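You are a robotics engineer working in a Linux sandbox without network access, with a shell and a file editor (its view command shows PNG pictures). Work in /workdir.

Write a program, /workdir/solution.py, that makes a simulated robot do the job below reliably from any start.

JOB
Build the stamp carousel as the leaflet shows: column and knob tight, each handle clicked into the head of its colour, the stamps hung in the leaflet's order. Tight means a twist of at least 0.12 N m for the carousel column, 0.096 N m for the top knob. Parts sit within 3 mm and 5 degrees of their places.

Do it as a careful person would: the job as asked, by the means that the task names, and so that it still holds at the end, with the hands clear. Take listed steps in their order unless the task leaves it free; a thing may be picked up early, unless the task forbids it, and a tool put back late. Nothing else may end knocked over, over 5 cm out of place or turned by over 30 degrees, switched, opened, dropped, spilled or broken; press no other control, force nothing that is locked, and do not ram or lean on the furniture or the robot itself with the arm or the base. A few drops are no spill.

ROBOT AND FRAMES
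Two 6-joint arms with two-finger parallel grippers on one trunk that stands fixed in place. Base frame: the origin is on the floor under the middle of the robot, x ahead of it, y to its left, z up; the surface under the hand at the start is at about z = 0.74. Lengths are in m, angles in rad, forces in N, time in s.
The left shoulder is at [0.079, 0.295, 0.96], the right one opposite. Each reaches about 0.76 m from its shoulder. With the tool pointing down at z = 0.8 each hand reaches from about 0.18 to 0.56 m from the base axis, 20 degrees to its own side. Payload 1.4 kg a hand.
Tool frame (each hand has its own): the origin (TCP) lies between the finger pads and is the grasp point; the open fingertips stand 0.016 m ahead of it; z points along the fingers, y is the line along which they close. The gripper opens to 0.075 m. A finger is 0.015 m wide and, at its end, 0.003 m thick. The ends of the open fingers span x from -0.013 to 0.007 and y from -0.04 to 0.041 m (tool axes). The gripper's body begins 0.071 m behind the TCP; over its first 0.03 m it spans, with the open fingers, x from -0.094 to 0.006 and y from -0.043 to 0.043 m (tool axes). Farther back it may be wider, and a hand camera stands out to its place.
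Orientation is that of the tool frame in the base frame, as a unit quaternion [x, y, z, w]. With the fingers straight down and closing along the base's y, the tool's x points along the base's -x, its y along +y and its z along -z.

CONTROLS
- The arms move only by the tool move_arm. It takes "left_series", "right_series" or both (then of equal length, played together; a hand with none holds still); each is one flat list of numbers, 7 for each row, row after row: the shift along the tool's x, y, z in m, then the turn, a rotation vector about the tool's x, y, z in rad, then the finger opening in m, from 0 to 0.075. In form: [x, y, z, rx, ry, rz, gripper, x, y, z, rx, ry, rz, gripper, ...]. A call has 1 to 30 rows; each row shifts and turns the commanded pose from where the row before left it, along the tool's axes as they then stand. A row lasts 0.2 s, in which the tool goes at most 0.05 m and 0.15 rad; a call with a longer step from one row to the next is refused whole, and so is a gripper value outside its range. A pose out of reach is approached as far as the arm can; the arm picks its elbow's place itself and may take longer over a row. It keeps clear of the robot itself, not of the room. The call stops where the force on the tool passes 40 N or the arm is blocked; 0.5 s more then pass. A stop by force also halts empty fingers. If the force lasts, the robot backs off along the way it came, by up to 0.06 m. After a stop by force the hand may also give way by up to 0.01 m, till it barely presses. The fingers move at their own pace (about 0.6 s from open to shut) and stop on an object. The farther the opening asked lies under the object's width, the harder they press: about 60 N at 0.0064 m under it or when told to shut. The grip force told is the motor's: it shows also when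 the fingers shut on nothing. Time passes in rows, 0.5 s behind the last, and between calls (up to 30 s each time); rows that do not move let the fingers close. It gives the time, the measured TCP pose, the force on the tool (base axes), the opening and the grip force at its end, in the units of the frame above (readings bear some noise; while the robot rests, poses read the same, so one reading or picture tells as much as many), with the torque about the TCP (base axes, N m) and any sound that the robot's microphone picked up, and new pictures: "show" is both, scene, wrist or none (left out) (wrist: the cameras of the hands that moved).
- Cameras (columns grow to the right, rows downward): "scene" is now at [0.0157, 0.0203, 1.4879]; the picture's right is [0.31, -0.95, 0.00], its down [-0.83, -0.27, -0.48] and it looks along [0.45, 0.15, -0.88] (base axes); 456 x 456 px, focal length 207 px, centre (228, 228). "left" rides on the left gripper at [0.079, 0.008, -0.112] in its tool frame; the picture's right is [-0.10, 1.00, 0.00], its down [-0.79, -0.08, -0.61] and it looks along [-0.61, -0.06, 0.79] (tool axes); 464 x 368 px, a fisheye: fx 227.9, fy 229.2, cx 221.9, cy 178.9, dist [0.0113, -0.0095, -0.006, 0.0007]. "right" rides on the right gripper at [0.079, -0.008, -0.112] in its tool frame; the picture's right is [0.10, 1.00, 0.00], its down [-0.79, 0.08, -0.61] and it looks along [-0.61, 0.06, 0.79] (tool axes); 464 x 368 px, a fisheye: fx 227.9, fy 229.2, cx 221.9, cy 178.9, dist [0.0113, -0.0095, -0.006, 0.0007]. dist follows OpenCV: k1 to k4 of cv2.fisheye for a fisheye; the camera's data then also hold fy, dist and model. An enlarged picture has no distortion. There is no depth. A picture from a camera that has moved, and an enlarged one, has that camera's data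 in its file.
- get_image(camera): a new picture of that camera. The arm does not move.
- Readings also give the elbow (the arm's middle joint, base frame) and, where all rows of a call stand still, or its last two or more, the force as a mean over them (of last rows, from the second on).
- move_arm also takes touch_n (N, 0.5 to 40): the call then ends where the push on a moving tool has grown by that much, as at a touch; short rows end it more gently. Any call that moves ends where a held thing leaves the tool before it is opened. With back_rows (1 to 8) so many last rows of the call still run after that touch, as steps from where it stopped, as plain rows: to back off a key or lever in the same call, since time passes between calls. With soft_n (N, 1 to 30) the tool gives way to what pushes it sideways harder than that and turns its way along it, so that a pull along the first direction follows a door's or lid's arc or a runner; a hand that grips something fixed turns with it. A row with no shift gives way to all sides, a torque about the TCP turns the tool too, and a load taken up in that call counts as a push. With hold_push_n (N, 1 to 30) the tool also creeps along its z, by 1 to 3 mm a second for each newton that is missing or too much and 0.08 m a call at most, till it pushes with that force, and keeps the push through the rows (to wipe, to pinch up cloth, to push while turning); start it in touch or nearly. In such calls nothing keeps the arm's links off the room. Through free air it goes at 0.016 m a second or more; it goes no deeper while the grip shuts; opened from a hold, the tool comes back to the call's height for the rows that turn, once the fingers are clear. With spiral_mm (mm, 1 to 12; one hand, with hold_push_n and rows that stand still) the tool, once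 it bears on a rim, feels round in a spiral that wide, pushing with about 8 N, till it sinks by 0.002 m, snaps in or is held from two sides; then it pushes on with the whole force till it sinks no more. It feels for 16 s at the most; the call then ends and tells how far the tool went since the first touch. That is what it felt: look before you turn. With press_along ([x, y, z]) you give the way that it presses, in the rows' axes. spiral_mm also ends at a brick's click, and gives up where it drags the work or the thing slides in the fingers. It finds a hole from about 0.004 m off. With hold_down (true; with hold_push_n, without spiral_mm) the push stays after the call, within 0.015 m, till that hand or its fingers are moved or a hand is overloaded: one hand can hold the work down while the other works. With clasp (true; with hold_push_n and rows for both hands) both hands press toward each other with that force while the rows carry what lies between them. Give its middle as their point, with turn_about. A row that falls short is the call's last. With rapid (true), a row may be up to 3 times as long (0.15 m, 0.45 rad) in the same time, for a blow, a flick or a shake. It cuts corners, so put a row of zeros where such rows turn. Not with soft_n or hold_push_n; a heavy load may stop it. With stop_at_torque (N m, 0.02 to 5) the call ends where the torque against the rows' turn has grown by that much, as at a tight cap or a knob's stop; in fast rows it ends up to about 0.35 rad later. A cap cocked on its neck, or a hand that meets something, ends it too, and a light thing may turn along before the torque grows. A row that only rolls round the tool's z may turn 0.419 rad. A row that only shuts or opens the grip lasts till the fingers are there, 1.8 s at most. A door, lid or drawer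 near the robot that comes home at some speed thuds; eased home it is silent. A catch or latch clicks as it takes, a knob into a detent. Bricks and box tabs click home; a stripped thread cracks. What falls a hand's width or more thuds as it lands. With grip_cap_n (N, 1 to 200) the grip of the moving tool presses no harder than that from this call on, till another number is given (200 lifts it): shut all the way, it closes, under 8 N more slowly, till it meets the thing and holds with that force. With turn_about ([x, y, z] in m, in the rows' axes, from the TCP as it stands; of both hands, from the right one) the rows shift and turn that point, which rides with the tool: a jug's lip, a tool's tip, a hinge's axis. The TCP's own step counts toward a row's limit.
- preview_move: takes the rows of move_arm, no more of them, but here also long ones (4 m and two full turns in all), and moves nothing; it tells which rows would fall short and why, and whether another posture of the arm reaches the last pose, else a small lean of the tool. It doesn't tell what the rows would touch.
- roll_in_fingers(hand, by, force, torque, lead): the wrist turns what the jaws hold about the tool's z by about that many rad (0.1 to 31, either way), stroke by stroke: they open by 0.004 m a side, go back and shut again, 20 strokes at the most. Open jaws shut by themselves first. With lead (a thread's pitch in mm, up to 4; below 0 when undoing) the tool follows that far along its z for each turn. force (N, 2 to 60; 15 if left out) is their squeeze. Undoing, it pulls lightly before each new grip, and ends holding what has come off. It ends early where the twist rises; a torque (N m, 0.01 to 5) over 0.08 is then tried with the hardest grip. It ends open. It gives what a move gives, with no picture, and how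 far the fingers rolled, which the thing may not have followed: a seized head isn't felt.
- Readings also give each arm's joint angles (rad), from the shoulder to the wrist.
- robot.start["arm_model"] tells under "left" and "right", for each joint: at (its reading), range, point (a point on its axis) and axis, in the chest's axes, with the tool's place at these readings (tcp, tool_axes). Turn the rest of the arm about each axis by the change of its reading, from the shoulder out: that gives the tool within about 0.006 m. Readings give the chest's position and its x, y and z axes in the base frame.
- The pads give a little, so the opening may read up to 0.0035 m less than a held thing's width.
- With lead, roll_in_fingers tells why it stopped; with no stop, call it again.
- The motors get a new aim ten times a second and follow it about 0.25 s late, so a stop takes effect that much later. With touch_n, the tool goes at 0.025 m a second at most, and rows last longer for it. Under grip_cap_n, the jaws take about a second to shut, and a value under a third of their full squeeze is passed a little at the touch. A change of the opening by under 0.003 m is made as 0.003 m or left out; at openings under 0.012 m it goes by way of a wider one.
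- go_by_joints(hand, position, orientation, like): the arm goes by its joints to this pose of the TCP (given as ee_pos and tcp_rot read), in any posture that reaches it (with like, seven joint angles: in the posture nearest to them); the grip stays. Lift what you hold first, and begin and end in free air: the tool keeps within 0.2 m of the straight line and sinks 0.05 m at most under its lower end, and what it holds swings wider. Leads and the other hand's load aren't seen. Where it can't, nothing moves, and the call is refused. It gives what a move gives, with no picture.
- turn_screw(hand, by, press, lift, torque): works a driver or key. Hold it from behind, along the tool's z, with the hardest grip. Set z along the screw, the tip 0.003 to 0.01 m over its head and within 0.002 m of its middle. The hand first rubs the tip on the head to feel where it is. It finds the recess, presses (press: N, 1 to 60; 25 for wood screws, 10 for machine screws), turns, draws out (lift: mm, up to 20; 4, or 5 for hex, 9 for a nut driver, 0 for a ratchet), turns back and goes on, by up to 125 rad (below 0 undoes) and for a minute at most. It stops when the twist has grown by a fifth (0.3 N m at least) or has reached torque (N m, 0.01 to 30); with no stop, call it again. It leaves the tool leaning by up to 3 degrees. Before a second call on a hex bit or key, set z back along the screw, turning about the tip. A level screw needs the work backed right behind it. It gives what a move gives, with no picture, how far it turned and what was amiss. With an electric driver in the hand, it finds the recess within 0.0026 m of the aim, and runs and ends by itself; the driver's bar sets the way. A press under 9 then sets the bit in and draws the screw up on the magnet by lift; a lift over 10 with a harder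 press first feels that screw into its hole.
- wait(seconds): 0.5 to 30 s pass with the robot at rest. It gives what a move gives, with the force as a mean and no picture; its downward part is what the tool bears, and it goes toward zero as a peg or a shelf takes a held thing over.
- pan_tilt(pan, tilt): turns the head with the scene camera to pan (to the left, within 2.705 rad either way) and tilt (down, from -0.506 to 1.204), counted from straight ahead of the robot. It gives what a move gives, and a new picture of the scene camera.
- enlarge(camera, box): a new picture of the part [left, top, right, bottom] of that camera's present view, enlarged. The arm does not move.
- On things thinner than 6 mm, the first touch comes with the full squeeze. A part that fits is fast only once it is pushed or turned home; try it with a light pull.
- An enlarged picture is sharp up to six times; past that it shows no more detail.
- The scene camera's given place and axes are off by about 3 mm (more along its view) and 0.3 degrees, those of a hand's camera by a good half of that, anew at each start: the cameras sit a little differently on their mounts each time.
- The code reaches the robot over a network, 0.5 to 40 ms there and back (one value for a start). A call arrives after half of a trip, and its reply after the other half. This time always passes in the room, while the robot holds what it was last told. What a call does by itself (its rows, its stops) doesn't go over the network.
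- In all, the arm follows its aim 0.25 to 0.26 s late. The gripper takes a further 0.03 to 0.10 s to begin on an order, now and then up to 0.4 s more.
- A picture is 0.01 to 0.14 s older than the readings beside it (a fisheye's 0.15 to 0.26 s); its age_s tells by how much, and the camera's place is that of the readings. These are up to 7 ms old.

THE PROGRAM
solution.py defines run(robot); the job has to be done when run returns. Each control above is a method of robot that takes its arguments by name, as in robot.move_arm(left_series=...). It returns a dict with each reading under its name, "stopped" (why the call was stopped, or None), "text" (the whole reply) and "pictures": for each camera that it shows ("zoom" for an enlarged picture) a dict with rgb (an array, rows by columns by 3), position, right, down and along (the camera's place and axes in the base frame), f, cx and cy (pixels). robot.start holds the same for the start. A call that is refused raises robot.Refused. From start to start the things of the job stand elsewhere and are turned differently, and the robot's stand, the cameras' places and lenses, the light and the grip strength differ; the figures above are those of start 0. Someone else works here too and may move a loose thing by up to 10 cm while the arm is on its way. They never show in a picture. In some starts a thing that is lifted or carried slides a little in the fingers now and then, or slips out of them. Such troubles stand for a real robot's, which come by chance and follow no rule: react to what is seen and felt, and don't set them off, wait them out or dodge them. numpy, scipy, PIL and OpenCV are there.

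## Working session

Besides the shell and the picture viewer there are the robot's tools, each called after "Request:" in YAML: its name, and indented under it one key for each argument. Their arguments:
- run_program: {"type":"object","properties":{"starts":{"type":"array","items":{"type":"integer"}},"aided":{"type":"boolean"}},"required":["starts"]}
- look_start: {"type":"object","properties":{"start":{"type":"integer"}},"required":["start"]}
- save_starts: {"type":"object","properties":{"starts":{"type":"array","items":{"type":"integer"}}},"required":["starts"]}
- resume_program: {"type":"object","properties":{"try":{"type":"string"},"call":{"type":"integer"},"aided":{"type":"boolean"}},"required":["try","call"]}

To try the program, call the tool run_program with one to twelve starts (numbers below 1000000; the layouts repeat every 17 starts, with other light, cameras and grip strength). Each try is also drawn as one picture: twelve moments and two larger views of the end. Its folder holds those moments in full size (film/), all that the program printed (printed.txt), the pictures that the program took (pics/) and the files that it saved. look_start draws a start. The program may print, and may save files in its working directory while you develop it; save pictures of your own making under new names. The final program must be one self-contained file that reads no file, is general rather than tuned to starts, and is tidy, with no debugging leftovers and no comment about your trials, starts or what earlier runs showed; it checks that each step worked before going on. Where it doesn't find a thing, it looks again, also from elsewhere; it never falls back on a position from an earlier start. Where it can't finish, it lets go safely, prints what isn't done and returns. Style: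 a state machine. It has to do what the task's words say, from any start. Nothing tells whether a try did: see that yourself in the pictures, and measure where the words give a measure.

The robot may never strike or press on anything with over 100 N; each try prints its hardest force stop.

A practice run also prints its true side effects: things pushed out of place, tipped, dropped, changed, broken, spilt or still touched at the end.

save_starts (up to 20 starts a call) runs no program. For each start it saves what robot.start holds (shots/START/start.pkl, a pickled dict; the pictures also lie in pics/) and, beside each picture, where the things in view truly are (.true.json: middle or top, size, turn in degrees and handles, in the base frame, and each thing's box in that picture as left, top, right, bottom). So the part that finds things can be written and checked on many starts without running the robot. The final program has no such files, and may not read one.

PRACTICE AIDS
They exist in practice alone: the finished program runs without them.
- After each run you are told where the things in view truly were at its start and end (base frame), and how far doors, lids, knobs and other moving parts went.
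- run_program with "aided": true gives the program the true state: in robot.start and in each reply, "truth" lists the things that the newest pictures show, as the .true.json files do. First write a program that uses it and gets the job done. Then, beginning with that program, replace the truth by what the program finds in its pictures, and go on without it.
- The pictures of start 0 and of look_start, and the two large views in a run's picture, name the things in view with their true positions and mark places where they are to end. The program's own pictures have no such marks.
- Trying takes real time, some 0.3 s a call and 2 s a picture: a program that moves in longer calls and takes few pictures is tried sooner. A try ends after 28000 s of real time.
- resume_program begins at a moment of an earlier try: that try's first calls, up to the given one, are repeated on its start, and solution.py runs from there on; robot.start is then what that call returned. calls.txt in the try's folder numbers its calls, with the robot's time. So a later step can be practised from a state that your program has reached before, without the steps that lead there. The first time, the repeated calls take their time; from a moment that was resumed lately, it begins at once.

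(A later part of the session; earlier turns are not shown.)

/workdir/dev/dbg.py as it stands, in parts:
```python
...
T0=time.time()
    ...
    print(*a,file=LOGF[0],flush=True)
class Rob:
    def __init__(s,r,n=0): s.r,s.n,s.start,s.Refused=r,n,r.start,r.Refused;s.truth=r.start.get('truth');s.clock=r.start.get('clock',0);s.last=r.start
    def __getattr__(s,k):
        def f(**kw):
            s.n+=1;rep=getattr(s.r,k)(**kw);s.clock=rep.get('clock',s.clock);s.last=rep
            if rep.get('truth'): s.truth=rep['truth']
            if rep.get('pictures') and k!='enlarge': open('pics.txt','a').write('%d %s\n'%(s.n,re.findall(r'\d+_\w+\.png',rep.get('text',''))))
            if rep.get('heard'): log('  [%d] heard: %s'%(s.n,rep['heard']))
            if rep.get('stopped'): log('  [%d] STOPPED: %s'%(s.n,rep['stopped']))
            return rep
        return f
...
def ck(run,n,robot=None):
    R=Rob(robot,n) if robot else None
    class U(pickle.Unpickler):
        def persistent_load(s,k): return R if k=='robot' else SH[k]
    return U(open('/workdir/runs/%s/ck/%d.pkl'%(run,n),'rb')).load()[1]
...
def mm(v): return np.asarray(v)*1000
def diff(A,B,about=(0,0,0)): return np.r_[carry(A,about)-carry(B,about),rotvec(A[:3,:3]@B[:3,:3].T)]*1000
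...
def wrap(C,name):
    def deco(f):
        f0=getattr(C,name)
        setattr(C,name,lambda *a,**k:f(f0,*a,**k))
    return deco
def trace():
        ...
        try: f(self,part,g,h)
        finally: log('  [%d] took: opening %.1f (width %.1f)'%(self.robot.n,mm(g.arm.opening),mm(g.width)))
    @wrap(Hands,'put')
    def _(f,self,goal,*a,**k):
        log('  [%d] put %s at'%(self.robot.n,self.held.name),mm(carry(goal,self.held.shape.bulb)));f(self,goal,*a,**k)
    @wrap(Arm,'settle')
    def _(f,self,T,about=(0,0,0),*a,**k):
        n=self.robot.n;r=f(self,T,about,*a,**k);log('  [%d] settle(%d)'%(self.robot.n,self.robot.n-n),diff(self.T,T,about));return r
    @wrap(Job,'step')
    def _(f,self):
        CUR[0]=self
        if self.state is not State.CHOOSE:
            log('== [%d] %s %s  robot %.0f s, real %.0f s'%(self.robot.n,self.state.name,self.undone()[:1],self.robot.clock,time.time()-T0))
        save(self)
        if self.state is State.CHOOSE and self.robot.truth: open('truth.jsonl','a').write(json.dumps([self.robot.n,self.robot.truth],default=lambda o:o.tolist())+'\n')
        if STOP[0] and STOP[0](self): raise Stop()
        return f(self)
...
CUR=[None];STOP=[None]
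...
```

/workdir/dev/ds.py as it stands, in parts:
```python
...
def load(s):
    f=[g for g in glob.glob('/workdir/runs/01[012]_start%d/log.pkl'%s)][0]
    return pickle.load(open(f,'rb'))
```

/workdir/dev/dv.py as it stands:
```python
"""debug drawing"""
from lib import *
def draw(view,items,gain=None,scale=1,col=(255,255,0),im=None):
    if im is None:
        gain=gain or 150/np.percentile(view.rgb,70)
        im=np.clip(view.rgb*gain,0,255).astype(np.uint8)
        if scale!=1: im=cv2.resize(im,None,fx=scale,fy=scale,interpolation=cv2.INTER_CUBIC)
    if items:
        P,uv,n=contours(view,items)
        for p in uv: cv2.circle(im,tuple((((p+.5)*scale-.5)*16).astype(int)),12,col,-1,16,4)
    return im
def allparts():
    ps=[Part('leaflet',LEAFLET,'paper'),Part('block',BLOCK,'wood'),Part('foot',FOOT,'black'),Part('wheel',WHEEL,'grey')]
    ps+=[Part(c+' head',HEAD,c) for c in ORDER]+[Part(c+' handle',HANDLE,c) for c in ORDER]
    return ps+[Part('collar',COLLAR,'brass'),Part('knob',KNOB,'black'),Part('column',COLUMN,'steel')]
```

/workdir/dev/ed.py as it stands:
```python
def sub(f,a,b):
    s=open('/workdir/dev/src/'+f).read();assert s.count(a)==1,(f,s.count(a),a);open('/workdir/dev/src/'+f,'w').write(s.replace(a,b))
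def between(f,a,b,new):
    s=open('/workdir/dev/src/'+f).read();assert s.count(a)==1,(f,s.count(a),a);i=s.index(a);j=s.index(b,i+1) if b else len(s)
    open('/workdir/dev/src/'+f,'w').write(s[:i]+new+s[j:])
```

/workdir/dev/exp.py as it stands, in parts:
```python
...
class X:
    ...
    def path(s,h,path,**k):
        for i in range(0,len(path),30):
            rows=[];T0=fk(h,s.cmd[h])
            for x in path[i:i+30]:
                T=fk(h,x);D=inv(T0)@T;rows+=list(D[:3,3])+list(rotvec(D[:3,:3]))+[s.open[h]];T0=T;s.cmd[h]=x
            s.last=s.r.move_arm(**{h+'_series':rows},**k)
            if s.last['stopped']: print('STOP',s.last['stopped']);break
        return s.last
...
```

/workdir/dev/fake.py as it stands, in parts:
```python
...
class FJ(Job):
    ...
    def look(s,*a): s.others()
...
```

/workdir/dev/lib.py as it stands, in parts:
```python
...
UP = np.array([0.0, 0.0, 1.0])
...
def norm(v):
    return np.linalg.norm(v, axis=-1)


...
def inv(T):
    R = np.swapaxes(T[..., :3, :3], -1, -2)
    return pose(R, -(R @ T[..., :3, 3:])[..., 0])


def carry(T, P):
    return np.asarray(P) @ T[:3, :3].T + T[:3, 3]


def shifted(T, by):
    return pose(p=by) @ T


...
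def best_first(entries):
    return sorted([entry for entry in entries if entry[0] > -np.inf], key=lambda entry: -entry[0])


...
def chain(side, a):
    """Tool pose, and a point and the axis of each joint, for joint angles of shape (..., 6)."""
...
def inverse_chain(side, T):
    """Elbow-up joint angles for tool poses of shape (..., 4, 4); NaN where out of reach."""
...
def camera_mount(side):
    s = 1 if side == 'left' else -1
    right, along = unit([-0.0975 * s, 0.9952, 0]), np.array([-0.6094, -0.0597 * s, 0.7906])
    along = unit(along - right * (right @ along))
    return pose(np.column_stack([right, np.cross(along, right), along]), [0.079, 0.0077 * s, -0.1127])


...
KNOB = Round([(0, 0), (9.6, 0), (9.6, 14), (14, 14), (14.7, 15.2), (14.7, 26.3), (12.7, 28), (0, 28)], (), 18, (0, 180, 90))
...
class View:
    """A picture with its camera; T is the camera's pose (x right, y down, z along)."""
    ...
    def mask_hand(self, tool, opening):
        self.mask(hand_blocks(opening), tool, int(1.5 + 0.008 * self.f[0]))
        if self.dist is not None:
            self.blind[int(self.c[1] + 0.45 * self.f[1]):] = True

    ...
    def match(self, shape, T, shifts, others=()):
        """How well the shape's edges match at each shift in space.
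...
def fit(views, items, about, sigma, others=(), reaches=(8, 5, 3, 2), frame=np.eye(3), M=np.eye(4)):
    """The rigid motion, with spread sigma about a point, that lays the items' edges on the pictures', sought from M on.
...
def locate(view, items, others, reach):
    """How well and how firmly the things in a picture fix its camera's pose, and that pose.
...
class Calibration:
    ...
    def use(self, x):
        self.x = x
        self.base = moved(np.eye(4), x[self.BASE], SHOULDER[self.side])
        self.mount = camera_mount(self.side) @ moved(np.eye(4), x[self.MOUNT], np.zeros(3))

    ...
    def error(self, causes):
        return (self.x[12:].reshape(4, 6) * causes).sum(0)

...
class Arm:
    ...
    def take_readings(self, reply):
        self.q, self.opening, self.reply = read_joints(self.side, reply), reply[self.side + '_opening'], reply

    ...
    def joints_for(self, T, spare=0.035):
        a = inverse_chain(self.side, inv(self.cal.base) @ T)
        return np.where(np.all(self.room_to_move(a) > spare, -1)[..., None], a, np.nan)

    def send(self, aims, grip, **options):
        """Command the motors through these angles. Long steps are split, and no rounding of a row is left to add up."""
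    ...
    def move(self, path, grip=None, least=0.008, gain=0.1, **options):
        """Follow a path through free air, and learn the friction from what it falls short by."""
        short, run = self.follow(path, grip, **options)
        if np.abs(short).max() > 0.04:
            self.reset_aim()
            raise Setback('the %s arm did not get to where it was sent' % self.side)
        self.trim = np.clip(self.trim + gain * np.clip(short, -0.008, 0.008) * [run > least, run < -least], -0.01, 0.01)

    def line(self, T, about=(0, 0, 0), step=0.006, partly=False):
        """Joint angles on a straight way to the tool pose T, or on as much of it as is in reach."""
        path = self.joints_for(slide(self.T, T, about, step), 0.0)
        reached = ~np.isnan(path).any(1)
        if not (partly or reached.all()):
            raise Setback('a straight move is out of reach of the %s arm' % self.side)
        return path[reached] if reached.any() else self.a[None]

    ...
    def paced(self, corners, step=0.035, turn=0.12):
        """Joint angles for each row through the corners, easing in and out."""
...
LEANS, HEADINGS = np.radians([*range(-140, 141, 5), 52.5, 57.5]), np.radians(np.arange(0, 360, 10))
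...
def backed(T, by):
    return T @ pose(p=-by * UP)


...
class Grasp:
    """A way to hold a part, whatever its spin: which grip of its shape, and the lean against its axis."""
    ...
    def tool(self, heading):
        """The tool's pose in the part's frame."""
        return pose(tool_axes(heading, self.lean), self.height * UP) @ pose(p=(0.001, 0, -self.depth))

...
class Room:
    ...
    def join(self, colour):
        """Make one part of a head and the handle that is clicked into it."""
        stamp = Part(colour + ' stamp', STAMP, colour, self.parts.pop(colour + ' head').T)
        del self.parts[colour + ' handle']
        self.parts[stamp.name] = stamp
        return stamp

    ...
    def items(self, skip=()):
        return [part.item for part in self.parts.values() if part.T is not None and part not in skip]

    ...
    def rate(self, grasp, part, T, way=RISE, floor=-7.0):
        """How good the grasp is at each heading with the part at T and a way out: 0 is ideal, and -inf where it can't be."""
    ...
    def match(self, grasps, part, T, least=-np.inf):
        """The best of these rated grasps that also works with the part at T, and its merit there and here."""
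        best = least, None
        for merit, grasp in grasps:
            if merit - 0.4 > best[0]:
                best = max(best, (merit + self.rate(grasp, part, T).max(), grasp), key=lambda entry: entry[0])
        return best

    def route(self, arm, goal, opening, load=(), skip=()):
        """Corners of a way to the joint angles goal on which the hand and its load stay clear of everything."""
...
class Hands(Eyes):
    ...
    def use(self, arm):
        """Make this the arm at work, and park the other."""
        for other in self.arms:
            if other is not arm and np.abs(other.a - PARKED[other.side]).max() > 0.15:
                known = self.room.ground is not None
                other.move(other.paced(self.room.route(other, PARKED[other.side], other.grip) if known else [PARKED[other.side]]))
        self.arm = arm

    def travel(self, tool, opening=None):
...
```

View /workdir/tmp/m.png

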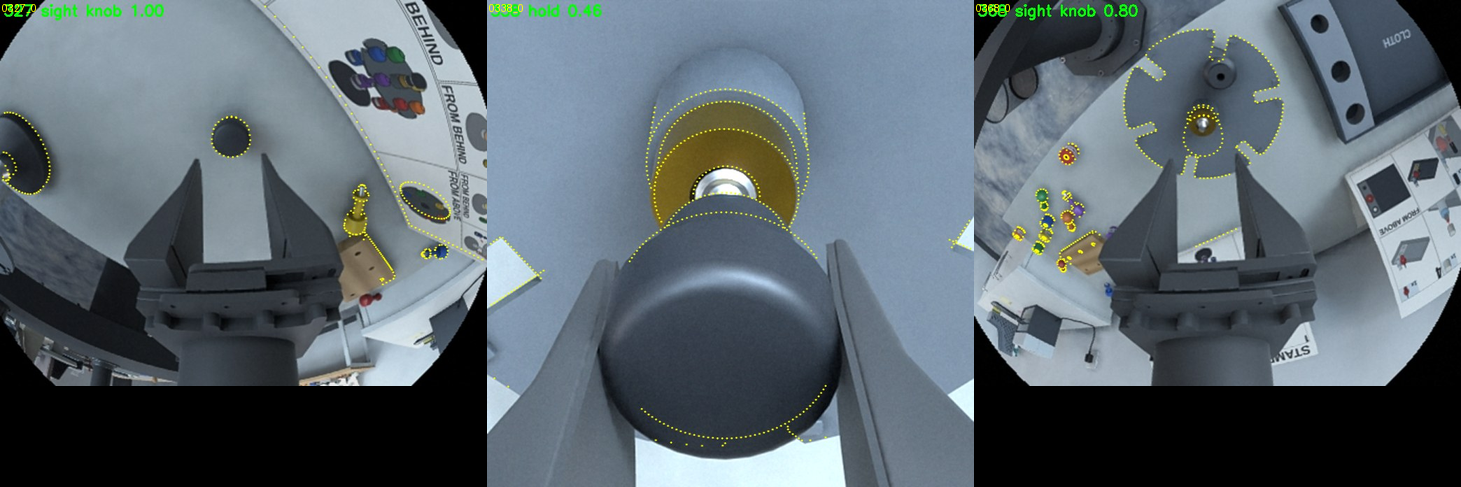

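```bash
cd /workdir/runs/047_start2; cat ../../dev/t7.py | head -30; cat pics/446_left.json | head -c 700; echo; ls pics/*_left.png | tr '\n' ' '; ls ck | sort -n | tr '\n' ' '
```

```text
from dbg import *
import glob,json
from PIL import Image
run='046_start0';D='/workdir/runs/%s/pics/'%run
def pic(f):
    j=json.load(open(f[:-4]+'.json'));j['rgb']=np.array(Image.open(f).convert('RGB'));return j
files=sorted([f for f in glob.glob(D+'*.png')],key=lambda f:int(os.path.basename(f).split('_')[0]))
scenes=[i for i,f in enumerate(files) if 'scene' in f][1:]
looks=[int(l.split()[1][1:-1]) for l in open('/workdir/runs/%s/log.txt'%run) if l.startswith('==') and ' LOOK ' in l]
print(len(scenes),len(looks))
for n in (427,503,548,604,642,693,748,801,852):
    J=ck(run,n);i=scenes[looks.index(n)]
    views=[View(pic(f)) for f in files[i:i+9]];plan=Plan(views);room=J.room
    w=room['wheel'];rotor=[w]+[p for p in room.parts.values() if p.shape is STAMP and p.built];hub=carry(w.T,.012*UP)
    load=sum(flat(p.place-w.place) for p in rotor)
    for t0 in (0,.05):
        M=turned(np.eye(4),np.cross(UP,unit(load))*t0,hub)
        for V in ([plan],views[1:]):
            f,s,H=fit(V,[(p.shape,M@p.T) for p in rotor],hub,[.001,.001,.001,.05,.05,.05],room.items(rotor),(6,4,2,2));T=f@M@w.T
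            print(n,len(rotor)-1,t0,'%.2f'%s,'tilt %.0f dir %.0f pred %.0f'%(mm(slant(T)),np.degrees(np.arctan2(T[1,2],T[0,2])),np.degrees(np.arctan2(load[1],load[0]))),mm(carry(f@M,hub)-hub))
{"position": [0.4154, 0.4779, 1.0628], "right": [0.916, 0.3994, 0.0395], "down": [0.2898, -0.7262, 0.6234], "along": [0.2776, -0.5597, -0.7808], "f": 227.9, "cx": 221.9, "cy": 178.9, "fy": 229.2, "dist": [0.0113, -0.0095, -0.006, 0.0007], "model": "fisheye", "age_s": 0.241}
pics/000_left.png pics/029_left.png pics/030_left.png pics/032_left.png pics/034_left.png pics/036_left.png pics/038_left.png pics/040_left.png pics/042_left.png pics/053_left.png pics/055_left.png pics/059_left.png pics/071_left.png pics/097_left.png pics/108_left.png pics/121_left.png pics/132_left.png pics/136_left.png pics/177_left.png pics/186_left.png pics/286_left.png pics/297_left.png pics/307_left.png pics/318_left.png pics/329_left.png pics/339_left.png pics/356_left.png pics/367_left.png pics/368_left.png pics/378_left.png pics/399_left.png pics/411_left.png pics/432_left.png pics/446_left.png pics/460_left.png pics/474_left.png 2.pkl 14.pkl 27.pkl 43.pkl 53.pkl 75.pkl 85.pkl 87.pkl 97.pkl 111.pkl 121.pkl 137.pkl 147.pkl 167.pkl 247.pkl 257.pkl 278.pkl 288.pkl 315.pkl 325.pkl 350.pkl 354.pkl 357.pkl 367.pkl 376.pkl 378.pkl 392.pkl 406.pkl 420.pkl 434.pkl 
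```

```bash
cd /workdir/runs/047_start2; ls pics/*.png | awk '$0>="pics/339" && $0<="pics/402"' | tr '\n' ' '; grep -E '^ *(32[4-9]|33[0-9])[ .:]' calls.txt | tr '\n' ';'
```

```text
pics/339_left.png pics/340_zoom.png pics/356_left.png pics/358_scene.png pics/359_zoom.png pics/360_zoom.png pics/361_zoom.png pics/362_zoom.png pics/363_zoom.png pics/364_zoom.png pics/365_zoom.png pics/366_zoom.png pics/367_left.png pics/368_left.png pics/378_left.png pics/379_zoom.png pics/399_left.png 324 664.2 s enlarge;325 664.2 s enlarge;326 673.2 s move_arm;327 674.3 s move_arm;328 677.5 s move_arm;329 678.9 s move_arm;330 680.2 s move_arm;331 681.5 s move_arm;332 683.6 s move_arm;333 684.9 s move_arm;334 686.2 s move_arm;335 687.3 s move_arm;336 689.6 s move_arm;337 695.5 s move_arm;338 695.7 s enlarge;339 697.8 s move_arm;
```

```bash
cd /workdir/dev; cat >> dbg.py <<'E'
def pic(f):
    from PIL import Image
    j=json.load(open(f[:-4]+'.json'));j['rgb']=np.array(Image.open(f).convert('RGB'));return j
E
cat > t8.py <<'E'
from dbg import *
def go(run,n,a,b):
    J=ck(run,n);A=J.arm;D='/workdir/runs/%s/pics/'%run
    v=View(pic(D+a),A.cal.mount);z=View(pic(D+b));z.T=v.T@inv(v.told)@z.told
    for x in (v,z): x.mask_hand(np.eye(4),0.0288)
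    G=inv(J.grasp.tool(HEADINGS[J.heading]));print('nominal',mm(G[:3,3]),'hold',mm(J.hold[:3,3]))
    about=carry(G,.021*UP);ims=[]
    for dz in np.arange(-.012,.0061,.002):
        T=shifted(G,dz*UP)
        M,s,H=fit([v,z],[(KNOB,T)],carry(T,.021*UP),[.003,.002,.002,.003,.05,.003],(),(10,8,5,3,2,2))
        print('%.0f'%mm(dz),'%.2f'%s,diff(M@T,G,.021*UP), 'match %.2f %.2f'%(v.match(KNOB,M@T,np.zeros((1,3)))[0],z.match(KNOB,M@T,np.zeros((1,3)))[0]))
        ims.append((s,M@T))
    T=best_first(ims)[0][1]
    cv2.imwrite('/workdir/tmp/m.png',np.hstack([draw(z,[(KNOB,T)],scale=1.5)])[...,::-1])
go('047_start2',350,'378_left.png','379_zoom.png')
E
python3 t8.py
```

```text
nominal [-1.  0. 28.] hold [-1.4 -0.2 28.1]
-12 0.28 [ -0.7  -0.3 -12.3   0.    1.4  -0. ] match 0.14 0.07
-10 0.10 [ 0.5  0.  -9.7 -0.   4.4  0. ] match 0.01 0.03
-8 0.16 [ 0.8  0.  -8.  -0.  -4.  -0. ] match 0.04 0.03
-6 0.78 [ 3.6 -0.1 -9.1 -0.2 25.9  0. ] match 0.30 0.42
-4 0.78 [ 3.5 -0.1 -9.  -0.1 25.1  0. ] match 0.30 0.42
-2 0.52 [ 0.4 -0.4 -2.9  0.1 35.1 -0. ] match 0.26 0.22
0 0.46 [-0.6 -0.5 -0.2  0.1 12.5 -0. ] match 0.16 0.18
2 0.30 [-0.   0.4  2.1  0.  -7.8  0. ] match 0.14 0.08
4 0.40 [ -0.    0.5   4.1  -0.  -11.3  -0. ] match 0.13 0.09
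6 0.30 [-0.4  0.3  6.2  0.  20.9 -0. ] match 0.09 0.04
```

View /workdir/tmp/m.png

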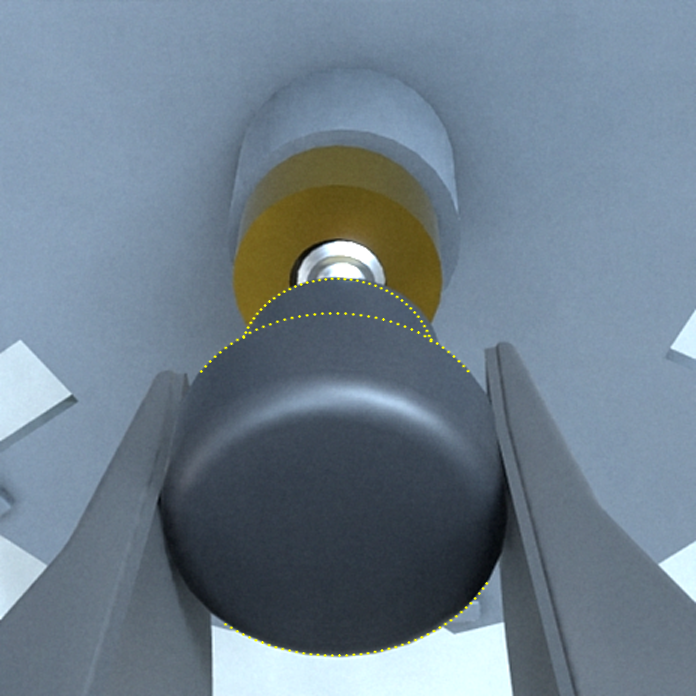

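```bash
cd /workdir/runs; for r in 046_start0 047_start2 047_start7 047_start10; do echo "--- $r"; grep -h "hold" $r/log.txt | awk '{printf "%s ", $0; print ""}' | sed 's/  */ /g' | cut -c1-70 | paste -sd'|' ; done; sed -n '/== \[85\]/,/== \[167\]/p' 047_start2/log.txt | cut -c1-130
```

```text
--- 046_start0
 [58] hold 0.69 [-0.1 -0.2 0. -0. 0.2 -0. ] | [80] hold 0.87 [-1. 0.1 -0. 0.5 1.5 -0. ] | [191] hold 0.95 [-0.1 -0.1 -0. -2.2 -0. 0.5] | [219] hold 0.97 [ 0.3 -0. -0. 0.2 -0.2 -0. ] | [248] hold 0.89 [-0.3 -0.2 0. 0. -0. -0. ] | [271] hold 0.64 [ 0.2 -0.1 -0. 0.4 0.8 -0. ] | [412] hold 0.91 [ 0. -0.1 0. 0.3 -0.1 -0.6] | [473] hold 0.71 [-0.2 0.3 0. -1.1 -0.2 0.2] | [499] hold 0.92 [ 0.2 0.2 -0. -0. -0.1 -0.1] | [526] hold 0.91 [-0.4 -0.1 -0. 0.1 0.3 -0.3] | [570] hold 0.73 [ 0.4 -0.8 0.9 1.4 -26.4 0. ] | [600] hold 0.89 [-0. 0.1 0.5 0.1 39.2 0.2] | [626] hold 0.87 [ 0.7 -0.2 -0. 0.4 0.8 -0.6] | [661] hold 0.76 [ 0.2 0. -0.1 -0.2 -15.6 -0. ] | [689] hold 0.69 [-0. -0.3 0. 0. -0. -0. ] | [715] hold 0.74 [ 0.8 -0.3 -0. 0.3 0.6 -0.5] | [768] hold 0.72 [-0.8 -0.1 0. -0.3 -1. 0.1] | [797] hold 0.70 [-1.5 -0.1 -0. -0. -0. 0. ] | [817] hold 0.87 [-0.5 0.1 -0. 0. -0.2 0.1] | [842] hold 0.88 [-0.1 0. -0. 0.2 0.8 -0.3] | [899] hold 0.67 [ 0.1 0.4 -0. -0.6 0.4 -0. ] | [927] hold 0.86 [-0.6 0.1 -0. 0.8 0.8 -0.9] 
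--- 047_start2
 [39] hold 0.91 [-0.1 0.3 -0. -0. -0.1 -0. ] | [107] hold 0.66 [ 0.8 -0.4 9.4 0.1 -3.9 0.2] | [133] hold 0.91 [ 0.4 -0.1 0.2 0. -16.4 -0. ] | [157] hold 0.88 [ 0.1 0. 0. 0.5 -2.2 0. ] | [269] hold 0.95 [ 1.7 0.1 0. -0.8 1.1 0.6] | [300] hold 0.78 [-1. 0.1 -0. -0.1 0.3 0. ] | [338] hold 0.46 [-0.4 -0.2 -0. 0. -0. -0. ] 
--- 047_start7
 [36] hold 1.00 [-1.1 0.2 0. -0. -0. -0. ] | [83] hold 0.87 [ -0.1 0.1 0.4 0.1 -15.2 -0.1] | [104] hold 0.88 [-0.8 0.3 -0. -1. 1.2 -0. ] | [217] hold 0.94 [-0.1 0.2 -0. 0.2 -0.3 0.1] | [249] hold 0.79 [-0.4 0.2 -0. 0. 0.2 -0. ] | [280] hold 0.60 [ 0.1 0.3 -0. 0.1 0.1 -0. ] | [300] hold 0.65 [-0.1 -0. -0. 0.1 0.6 -0. ] | [447] hold 0.89 [-0.2 0.1 -0. 0. -0.1 0. ] | [472] hold 0.91 [-0.4 0.2 -0. -0.1 0.6 0.1] | [501] hold 0.66 [-0.2 -0.1 0. 0.5 -0. -0.2] | [527] hold 0.88 [-0.7 0.4 -0. -0.8 0.4 1.3] | [556] hold 0.80 [ 0.2 0.2 -0. 0.6 0.5 -0.2] | [584] hold 0.83 [-0.4 0.2 -0. 0. -0. 0. ] | [608] hold 0.96 [-0.1 0.2 0. 0.6 -0.2 -1. ] | [642] hold 0.76 [-0.5 -0.2 -0. 0.7 -0.3 -0.2] | [674] hold 0.88 [ 0.3 -0.1 -0. -0. -0.1 -0.2] | [701] hold 0.95 [-0.3 0.3 -0. 0.2 0.7 -0.3] | [754] hold 0.74 [-0.2 0.5 -0. -2.1 0.3 1.8] | [781] hold 0.71 [-1. 0.1 -0. -0. 0. 0. ] | [802] hold 0.93 [-0. -0. -0. 0. -0. 0.] | [825] hold 0.86 [-0.6 0.3 -0. 0.3 0.4 -0.3] | [859] hold 0.80 [ -0.1 -0.6 0.1 1.1 -15.9 -0.4] | [886] hold 0.90 [-0.2 0.2 -0. 0. -0. 0. ] | [909] hold 0.78 [-0. 0.2 -0. -0. 1.1 0. ] | [939] hold 0.58 [-0.8 -0.3 -0. 0.5 -0.1 -0.2] 
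--- 047_start10
 [34] hold 1.00 [-0.6 0.3 0. -0. 0. -0. ] | [55] hold 0.82 [ -1.5 0.4 0.3 0. -12.6 0.1] | [105] hold 0.78 [-0.3 0.6 0. 0.1 0.1 0.1] | [127] hold 0.84 [-0.9 -0.2 -0. 3.3 0.4 0. ] | [146] hold 0.89 [-0.2 0.4 -0. 2.2 1.3 0. ] | [266] hold 0.96 [-0.1 0.1 -0. 0.3 0.7 -1.1] | [311] hold 0.86 [ 0.4 0.2 -0. 0.2 0. -0. ] 
== [85] MOUNT ['column']  robot 197 s, real 238 s
  [85] take column left grip 2 lean 120 merit -1.29 at [638.2 129.6 751.6]
  [87] took: opening 25.0 (width 18.0)
!! [87] Setback: the left arm did not get to where it was sent
== [87] RECOVER ['column']  robot 214 s, real 258 s
== [87] LOOK ['column']  robot 214 s, real 258 s
== [97] MOUNT ['column']  robot 220 s, real 269 s
  [97] take column left grip 2 lean 120 merit -1.31 at [638.2 129.6 751.6]
  [98] locate(0) 0.56 [-2.1  1.5 -1.6  6.9  1.  -7. ]
  [98] locate(12) 0.87 [-4.2  1.2 -8.5  4.6 19.5 -0.4]
  [98] sight column 0.76 [-0.2 -0.6 -0.  -2.3]
  [102] settle(3) [ 0.6  0.2 -0.6 -3.   0.3 -4.4]
  [104] settle(1) [ 0.1 -0.3 -1.2 -6.7 -3.8  2. ]
  [105] took: opening 16.8 (width 18.0)
  [106] put column at [418.2 114.3 751.6]
  [107] locate(0) 0.88 [-0.1  1.2 -0.4 -1.2  2.   2.6]
  [107] hold 0.66 [ 0.8 -0.4  9.4  0.1 -3.9  0.2]
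  [111] locate(0) 0.85 [-0.7 -1.2 -0.   2.6  1.1 -4.5]
  [111] sight column 0.74 [-3.   2.4  0.  -6.2]
== [111] LOOK ['column']  robot 263 s, real 319 s
== [121] MOUNT ['column']  robot 270 s, real 330 s
  [121] take column right grip 1 lean 60 merit -1.00 at [416.9 116.  751.6]
  [122] locate(0) 0.92 [-1.8 -0.6 -1.2 -1.9  5.8  2.7]
  [122] sight column 0.72 [-0.1 -0.9 -0.   2.6]
  [126] settle(3) [-0.5  0.2  0.1  5.2  4.  -4.8]
  [129] settle(2) [-0.9 -1.7 -1.  -0.9  6.9  2.8]
  [130] took: opening 17.0 (width 18.0)
  [131] put column at [423.7 164.8 800. ]
  [133] locate(0) 0.85 [ 0.9  0.2  0.2  0.6 -5.1 -2.6]
  [133] hold 0.91 [  0.4  -0.1   0.2   0.  -16.4  -0. ]
  [137] locate(0) 0.90 [ 0.1  0.3 -0.3 -2.9  0.2 -0.8]
  [137] sight column 0.90 [ 0.6 -0.7 -0.   0. ]
== [137] LOOK ['column']  robot 310 s, real 373 s
== [147] MOUNT ['column']  robot 318 s, real 386 s
  [147] take column left grip 0 lean 0 merit -0.25 at [425.3 166.6 800. ]
  [148] locate(0) 0.91 [-0.1  0.5 -0.1 -0.4  0.8  3.1]
  [148] sight column 0.94 [-0.4  0.4 -0.  -0. ]
  [150] settle(1) [ 0.4  0.3  0.2 -2.9  0.2 -1.6]
  [153] settle(2) [-0.1  0.5 -0.2 -0.3  3.5  4.2]
  [154] took: opening 17.0 (width 18.0)
  [156] locate(0) 0.92 [ 0.6 -0.9  0.1 -4.1 -0.5  0.7]
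  [157] hold 0.88 [ 0.1  0.   0.   0.5 -2.2  0. ]
  [158] lower 39.3 () -> [ 0.1  0.5 40.1] [-0.3  2.1]
  [166] lower 30.3 (1.0,) -> [ 0.3 -0.5 29.7] [-1.3  3.2]
  [167] lower 26.3 (3.0,) -> [ 0.  -0.4 27. ] [-3.2  1.8]
== [167] TIGHTEN ['column']  robot 361 s, real 432 s
```

```bash
cd /workdir/dev; cat > t8.py <<'E'
from dbg import *
def go(run,n0,n1,a,op):
    J=ck(run,n0);J1=ck(run,n1);A=J1.arms[0];D='/workdir/runs/%s/pics/'%run
    p=pic(D+a);told=View(p).told
    S=A.cal.sightings
    k=np.argmin([norm((chain('left',s[0])[0]@camera_mount('left'))[:3,3]-told[:3,3]) for s in S]);q,causes,T,info=S[k]
    print('sighting',k,len(S),'q',np.round(q,3).tolist(),'pull',mm(causes[2]))
    print('sigma',mm(np.sqrt(np.diag(np.linalg.inv(info)))))
    c=J.arms[0].cal;c.use(c.x);T0=c.base@chain('left',q+c.error(causes))[0]@c.mount
    print('found-pred',diff(T,T0),diff(T,T0,(0,0,.15)))
    unfit=[J.room['leaflet'],J.room['column']]
    anchors,others=J.room.items(unfit),[x.item for x in unfit]
    ims=[]
    for TT in (T0,T):
        v=View(p,TT);v.mask_hand(TT@inv(c.mount),op);ims.append(draw(v,J.room.items(),scale=2))
    cv2.imwrite('/workdir/tmp/m.png',np.hstack(ims)[...,::-1])
    c=A.cal;c.use(c.x)
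    for q,causes,T,info in S:
        print(np.round(q,2).tolist(),diff(T,c.base@chain('left',q+c.error(causes))[0]@c.mount,(0,0,.15)),mm(np.sqrt(np.diag(np.linalg.inv(info))))[:3])
go('047_start2',325,350,'368_left.png',.0394)
E
python3 t8.py
```

```text
sighting 22 24 q [-0.355, 1.186, 0.65, 1.276, -0.016, -1.821] pull [  6.1 -26.7  26.7 -23.9   6.2   0. ]
sigma [0.6 0.5 0.6 2.1 3.1 1.6]
found-pred [  0.9   1.1   6.5  -7.5 -14.4   5.5] [  3.   -0.1   6.   -7.5 -14.4   5.5]
[-0.0, 0.32, 1.78, 1.05, -0.0, 0.01] [ 0.   0.8 -0.1  1.7 -2.2 -0.3] [0.6 0.5 0.6]
[-0.51, 0.38, 1.82, 0.93, 0.29, 1.14] [-0.4  0.2  0.  -0.6  2.3 -1. ] [0.5 0.5 0.5]
[-0.67, 0.68, 1.2, 1.18, -0.31, -1.02] [-0.1 -0.3 -0.   0.2 -1.6 -1.9] [0.6 0.5 0.5]
[-0.82, 0.7, 1.45, 1.33, 0.42, 0.15] [-0.  -0.5 -0.  -1.   0.5 -0.8] [0.8 0.8 0.8]
[-0.47, 0.06, 2.28, 0.01, -0.01, 0.1] [-0.1 -0.4 -0.6  0.9 -0.9 -0.6] [0.5 0.4 0.5]
[-0.22, 0.23, 2.04, 0.75, -0.41, -1.27] [ 0.2  0.   0.1  0.4  0.4 -0.6] [0.5 0.4 0.5]
[-0.19, 0.24, 2.29, 0.57, 0.04, 1.39] [-0.1  0.4  0.2 -0.2  1.1 -2. ] [0.5 0.7 0.5]
[-0.92, 1.12, 0.91, 1.03, -0.03, -0.04] [-0.8  1.  -0.7 -0.3  1.2 -2.1] [0.4 0.5 0.5]
[-0.92, 1.05, 0.92, 1.08, -0.03, -0.04] [ 1.2 -1.1  1.7 -8.5 -5.8 -3.4] [0.5 0.5 0.5]
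[-0.5, 0.75, 1.4, 0.79, 0.07, 0.58] [ 0.4  0.5 -0.3 -1.2 -0.6 -0.5] [0.4 0.4 0.4]
[0.1, 0.31, 2.1, 0.52, -0.03, -0.02] [ 0.3  0.  -0.2  0.6  0.2  0.9] [0.5 0.4 0.5]
[-0.16, 1.15, 0.75, 0.93, -0.43, -1.32] [-3.5  0.4 -5.9  4.  11.  -2.2] [0.5 0.4 0.5]
[-0.4, 0.44, 2.17, 0.11, -0.28, -0.51] [ 0.4  0.7 -0.1 -1.3 -0.9  2.8] [0.6 0.5 0.4]
[-0.35, 0.31, 2.21, 0.2, -0.3, -0.55] [-0.3 -0.3 -0.   1.1 -0.2 -1.9] [0.6 0.5 0.4]
[-0.39, 0.56, 1.39, 1.15, -0.02, -0.23] [-0.  -0.3  0.1 -0.3 -0.7 -0.2] [0.7 0.5 0.5]
[0.11, 0.4, 1.77, 0.93, -0.01, 0.17] [ 0.4 -0.3 -0.6 -2.6  1.2 -0.3] [0.6 0.5 0.5]
[0.12, 0.87, 1.23, 0.82, -0.0, 0.11] [-0.1 -0.5 -0.4 -0.1  1.3 -0.8] [0.5 0.5 0.5]
[0.1, 0.18, 1.76, 0.98, -0.02, 0.04] [ 0.5  0.4 -0.2 -0.9  0.3  1.1] [0.9 0.9 1.1]
[0.1, 0.16, 1.82, 0.95, -0.01, 0.03] [ 0.  -0.1  0.4 -1.2  1.4  0.8] [0.5 0.4 0.5]
[-0.28, 0.98, 1.08, 1.05, -0.01, -1.2] [-0.1 -0.2  0.2  3.6  2.5  0.8] [0.5 0.5 0.5]
[0.1, 0.35, 1.61, 1.14, -0.01, 0.05] [-0.5  0.2  0.4 -0.4  0.7  2.7] [0.5 0.4 0.4]
[0.1, 0.35, 1.55, 1.2, -0.01, 0.04] [-0.  -0.2  0.5 -0.1 -0.5  2.9] [0.5 0.4 0.5]
[-0.36, 1.19, 0.65, 1.28, -0.02, -1.82] [  2.5  -0.6   4.7  -5.8 -12.3   2.3] [0.6 0.5 0.6]
[0.0, 0.29, 1.65, 1.17, -0.01, -0.74] [-0.1 -0.1  0.2  0.2  1.1  2. ] [0.6 0.5 0.5]
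```

View /workdir/tmp/m.png

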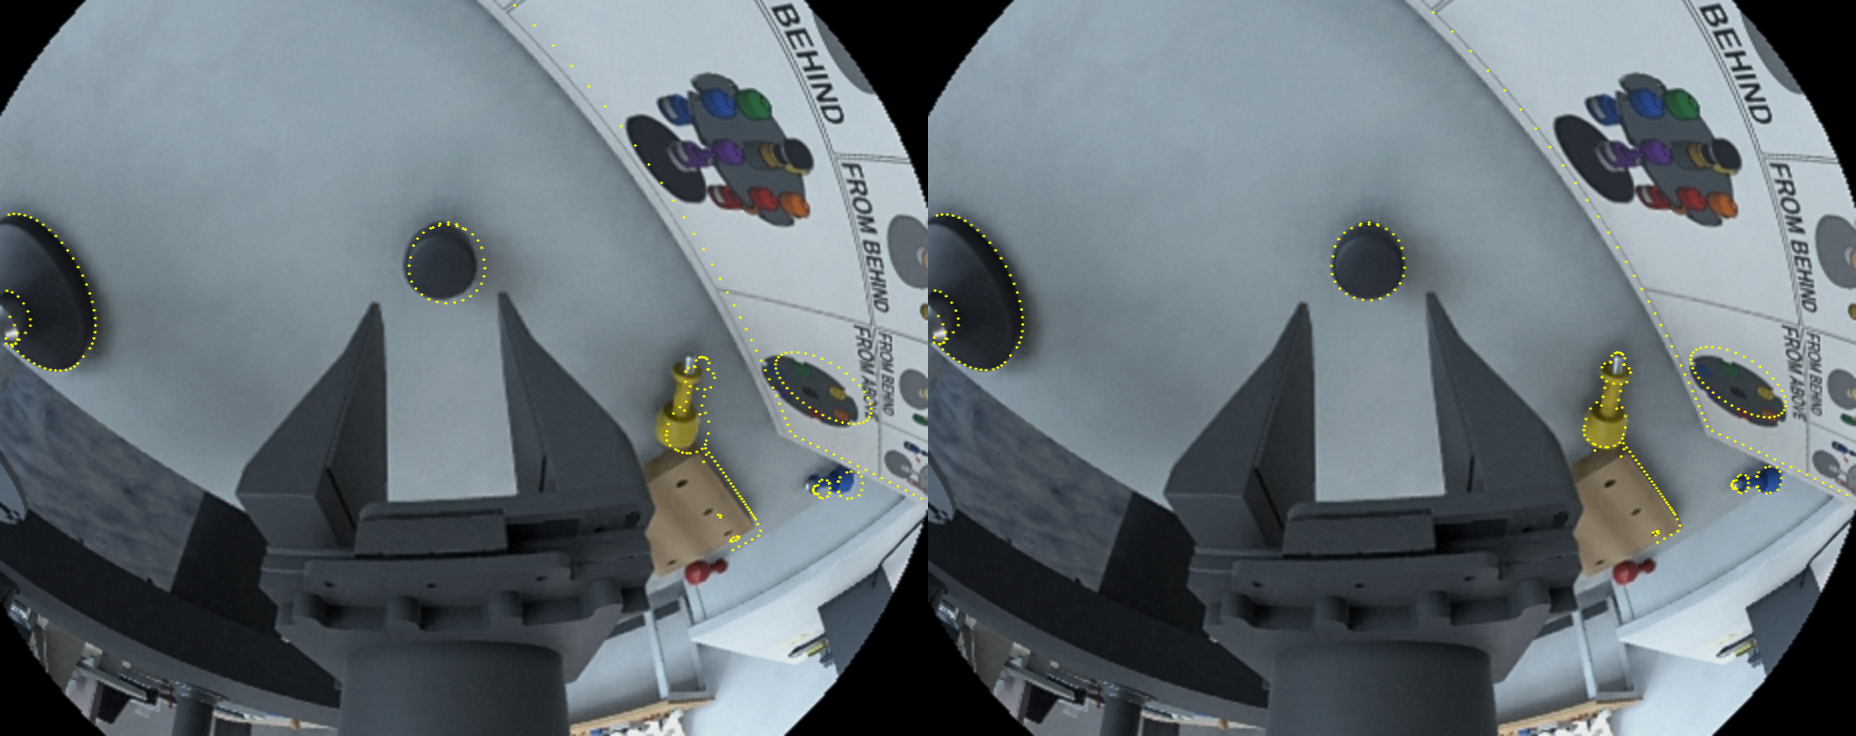

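```bash
cd /workdir/dev; python3 - <<'E'
from ed import *
import re
s=open('dbg.py').read()
s=s.replace("""            if rep.get('pictures') and k!='enlarge': open('pics.txt','a').write('%d %s\\n'%(s.n,re.findall(r'\\d+_\\w+\\.png',rep.get('text',''))))
""","""            if rep.get('pictures') and os.path.isdir('pics'):
                new=set(os.listdir('pics'))-SEEN;SEEN.update(new);open('pics.txt','a').write('%d %s\\n'%(s.n,' '.join(sorted(x for x in new if x.endswith('png')))))
""").replace("class Rob:","SEEN=set()\nclass Rob:")
s=s.replace("""    @wrap(Job,'step')""","""    @wrap(Arm,'follow')
    def _(f,self,path,*a,**k):
        r=f(self,path,*a,**k)
        open('moves.txt','a').write('%d %s %.1f rows %d a %s short %s pull %s %s\\n'%(self.robot.n,self.side[0],self.robot.clock,len(path),np.round(self.a,2).tolist(),mm(r[0]),mm(self.aim-self.q),k.get('force','')));return r
    @wrap(Job,'step')""")
open('dbg.py','w').write(s)
E
cat > /workdir/solution.py <<'E'
import sys
sys.path.insert(0,'/workdir/dev')
from dbg import *
def run(robot):
    trace();J=ck('047_start2',325,robot);CUR[0]=J;arm=J.left;part=J.room['knob']
    g=Grasp(arm,KNOB,0,0.);J.use(arm);G=g.tool(HEADINGS[J.room.rate(g,part,part.T).argmax()])
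    def watch(n=4):
        print(' q',np.round(arm.q,3).tolist(),'pull',mm(arm.aim-arm.q),J.robot.clock)
        for k in range(n):
            arm.take_readings(J.robot.wait(seconds=0.5));print('   pull',mm(arm.aim-arm.q))
    J.travel(backed(part.T@G,g.back),g.opening);watch(3)
    arm.send([arm.aim]*5,arm.grip);watch(1)
    arm.send([arm.aim]*5,arm.grip);watch(1)
    J.look()
    arm.move(arm.line(backed(part.T@G,0.02)));watch(2)
    arm.send([arm.aim]*5,arm.grip);watch(1);J.look()
    arm.move(arm.line(backed(part.T@G,0.045)));watch(2)
    arm.send([arm.aim]*5,arm.grip);watch(1);J.look()
    print(open('log.txt').read())
E
```

```text
(no output)
```

Request:
resume_program:
  try: "047_start2"
  call: 325

```text
start 2: the program ran to its end; ended at 693 s after 22 calls; force stops 0; side effects: none; picture: runs/048_start2/film.png
truly, at the start (base frame, m): carousel foot middle [0.458, 0.078, 0.757], turned -3.0 degrees; stamp wheel middle [0.541, 0.35, 0.752], turned 18.0 degrees; brass collar middle [0.531, 0.2, 0.745], turned -131.0 degrees; stamp head middle [0.332, 0.068, 0.752], turned -180.0 degrees; stamp head middle [0.369, -0.306, 0.752], turned 154.0 degrees; stamp head middle [0.425, -0.206, 0.752], turned 147.0 degrees; stamp head middle [0.441, -0.298, 0.752], turned 47.0 degrees; stamp head middle [0.402, -0.15, 0.752], turned 63.0 degrees; stamp head middle [0.525, -0.02, 0.752], turned -129.0 degrees; carousel column middle [0.629, 0.118, 0.751], turned -155.0 degrees; top knob middle [0.578, 0.147, 0.754], turned -72.0 degrees; stamp handle middle [0.535, -0.306, 0.752], turned -5.0 degrees; stamp handle middle [0.438, -0.091, 0.752], turned -45.0 degrees; stamp handle middle [0.616, -0.018, 0.752], turned 52.0 degrees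; stamp handle middle [0.334, 0.232, 0.752], turned 64.0 degrees; stamp handle middle [0.693, -0.263, 0.752], turned 140.0 degrees
truly, at the end (base frame, m): carousel foot middle [0.384, 0.326, 0.757], turned -12.0 degrees; stamp wheel middle [0.384, 0.326, 0.869], turned 13.0 degrees; brass collar middle [0.384, 0.326, 0.887], turned -39.0 degrees; stamp head middle [0.332, 0.068, 0.752], turned -180.0 degrees; stamp head middle [0.369, -0.306, 0.752], turned 154.0 degrees; stamp head middle [0.425, -0.206, 0.752], turned 147.0 degrees; stamp head middle [0.441, -0.298, 0.752], turned 47.0 degrees; stamp head middle [0.402, -0.15, 0.752], turned 63.0 degrees; stamp head middle [0.525, -0.02, 0.752], turned -129.0 degrees; carousel column middle [0.384, 0.326, 0.833], turned -67.0 degrees; top knob middle [0.578, 0.147, 0.754], turned -72.0 degrees; stamp handle middle [0.535, -0.306, 0.752], turned -5.0 degrees; stamp handle middle [0.438, -0.091, 0.752], turned -45.0 degrees; stamp handle middle [0.616, -0.018, 0.752], turned 52.0 degrees; stamp handle middle [0.36, -0.096, 0.752], turned -133.0 degrees; stamp handle middle [0.693, -0.263, 0.752], turned 140.0 degrees
 q [-0.354, 1.187, 0.653, 1.274, -0.016, -1.822] pull [  5.4 -28.3  24.5 -21.4   6.4   1.5] 671.9
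   pull [  5.3 -27.9  23.7 -21.1   6.2   1.6]
   pull [  5.1 -27.9  23.7 -20.9   6.1   1.7]
   pull [  5.1 -27.9  23.7 -20.9   6.1   1.7]
 q [-0.354, 1.187, 0.653, 1.273, -0.016, -1.822] pull [  5.  -27.8  23.8 -21.1   6.    1.7] 676.4
   pull [  4.9 -27.8  23.8 -21.2   5.9   1.8]
 q [-0.354, 1.187, 0.653, 1.274, -0.016, -1.822] pull [  4.8 -27.7  23.9 -21.3   6.    1.8] 678.9
   pull [  4.7 -27.7  23.9 -21.4   5.9   1.8]
 q [-0.352, 1.183, 0.745, 1.176, -0.016, -1.83] pull [ 2.5 -4.1 -5.2 -7.2  6.4  5.8] 682.1
   pull [ 2.2 -4.1 -4.8 -7.   6.4  5.1]
   pull [ 2.3 -4.3 -4.4 -6.9  6.1  5. ]
 q [-0.352, 1.183, 0.744, 1.176, -0.014, -1.829] pull [ 2.4 -4.3 -4.3 -6.9  4.8  5. ] 685.6
   pull [ 2.4 -4.3 -4.3 -6.9  4.8  5. ]
 q [-0.353, 1.171, 0.665, 1.27, -0.015, -1.829] pull [  3.8  -8.2   6.4 -17.7   4.7   2.6] 688.9
   pull [  3.6  -8.1   6.  -12.8   5.8   2.7]
   pull [  3.5  -8.1   5.8 -13.    5.8   2.7]
 q [-0.352, 1.17, 0.667, 1.265, -0.016, -1.829] pull [  3.4  -7.7   4.9 -12.6   5.7   2.8] 692.4
   pull [  3.4  -7.5   4.6 -12.4   5.7   2.8]
  [335] locate(0) 0.82 [-0.8  1.   0.6 -0.3  0.6  4.6]
  [341] locate(0) 0.81 [ 0.  -0.5 -0.   0.2  0.1  0.8]
  [347] locate(0) 0.92 [-0.2  0.7 -0.   1.7 -0.6  0.3]
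```

```bash
cd /workdir/dev; cat > t8.py <<'E'
from dbg import *
run='047_start2';D='/workdir/runs/%s/pics/'%run
J=ck(run,325);arm=J.left;c=arm.cal;c.use(c.x)
unfit=[J.room['leaflet'],J.room['column']];anchors,others=J.room.items(unfit),[x.item for x in unfit]
for a in ('367_left.png','368_left.png'):
    p=pic(D+a);told=View(p).told;q=inverse_chain('left',told@inv(camera_mount('left')))
    T0=c.base@chain('left',q+c.error(c.causes(q,0*q)))[0]@c.mount
    v=View(p,T0);v.mask_hand(T0@inv(c.mount),.0394);s,_,T=locate(v,anchors,others,20)
    print(a,p['age_s'],'q',mm(q),'%.2f'%s,'true-read',mm(inverse_chain('left',inv(c.base)@T@inv(c.mount))-q-c.error(c.causes(q,0*q))))
part=J.room['knob'];g=Grasp(arm,KNOB,0,0.);G=g.tool(HEADINGS[J.room.rate(g,part,part.T).argmax()])
goal=arm.joints_for(backed(part.T@G,g.back),0.);P=arm.paced(J.room.route(arm,goal,g.opening))
print(len(P));print(mm(P[-8:]-c.x[12:18]))
E
python3 t8.py; cat /workdir/runs/048_start2/moves.txt; sed -n '326,334p' /workdir/runs/048_start2/calls.txt
```

```text
367_left.png 0.24 q [ -361.3  1194.8   618.4  1285.9   -17.7 -1817.2] 0.92 true-read [  8.9 -30.8  49.4 -24.7   1.8  12.9]
368_left.png 0.25 q [ -355.7  1199.    624.5  1288.2   -15.8 -1818.5] 0.85 true-read [  0.6 -26.5  28.9 -15.6  -2.    1.7]
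30
[[ -256.6   896.8   959.3  1231.7   -11.2 -1455.5]
 [ -279.4   962.5   894.1  1237.    -12.  -1540.8]
 [ -299.6  1020.9   836.1  1241.7   -12.8 -1616.7]
 [ -316.9  1070.9   786.6  1245.8   -13.5 -1681.6]
 [ -330.9  1111.6   746.2  1249.1   -14.  -1734.5]
 [ -341.8  1142.9   715.1  1251.6   -14.4 -1775.2]
 [ -349.6  1165.4   692.8  1253.4   -14.7 -1804.4]
 [ -354.7  1180.1   678.1  1254.6   -14.9 -1823.5]]
327 l 671.9 rows 30 a [-0.36, 1.2, 0.65, 1.33, -0.0, -1.91] short [  1.2 -24.3  26.9 -23.7   4.1  -1.2] pull [  5.4 -28.3  24.5 -21.4   6.4   1.5] 
336 l 682.1 rows 4 a [-0.36, 1.19, 0.74, 1.23, -0.0, -1.91] short [-2.3  1.5 -4.4 -7.1  4.   3.9] pull [ 2.5 -4.1 -5.2 -7.2  6.4  5.8] 
342 l 688.9 rows 5 a [-0.36, 1.18, 0.66, 1.33, -0.0, -1.91] short [ -0.7  -2.7   7.9 -18.9   2.    0.1] pull [  3.8  -8.2   6.4 -17.7   4.7   2.6] 
326 670.8 s move_arm
327 671.9 s move_arm
328 672.9 s wait
329 673.9 s wait
330 674.9 s wait
331 676.4 s move_arm
332 677.4 s wait
333 678.9 s move_arm
334 679.9 s wait
```

```bash
cat > /workdir/solution.py <<'E'
import sys
sys.path.insert(0,'/workdir/dev')
from dbg import *
def run(robot):
    trace();J=ck('047_start2',325,robot);CUR[0]=J;arm=J.left;part=J.room['knob']
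    g=Grasp(arm,KNOB,0,0.);J.use(arm);G=g.tool(HEADINGS[J.room.rate(g,part,part.T).argmax()])
    send=arm.send;got=[]
    arm.send=lambda aims,grip,**k:got.append(aims)
    try: J.travel(backed(part.T@G,g.back),g.opening)
    except Setback: pass
    arm.send=send;aims=got[0];goal=aims[-1]
    def watch(tag): print(tag,'aim-goal',mm(arm.aim-goal),'q-goal',mm(arm.q-goal),J.robot.clock)
    send(aims[:30],g.opening);watch('30')
    for k in range(2): arm.take_readings(J.robot.wait(seconds=0.5));watch('wait')
    send(aims[30:32],g.opening);watch('dwell')
    send(aims[32:],g.opening);watch('rest')
    arm.take_readings(J.robot.wait(seconds=0.5));watch('wait')
    for d in ([0,-.03,0,0,0,0],[0,-.06,0,0,0,0],[0,0,0,0,0,0],[0,.03,0,0,0,0],[0,0,0,0,0,0],[0,0,.03,0,0,0],[0,0,0,0,0,0],[0,0,-.03,0,0,0],[0,0,0,0,0,0]):
        send([goal+d],g.opening);watch('step');arm.take_readings(J.robot.wait(seconds=0.5));watch('wait')
E
```

```text
(no output)
```

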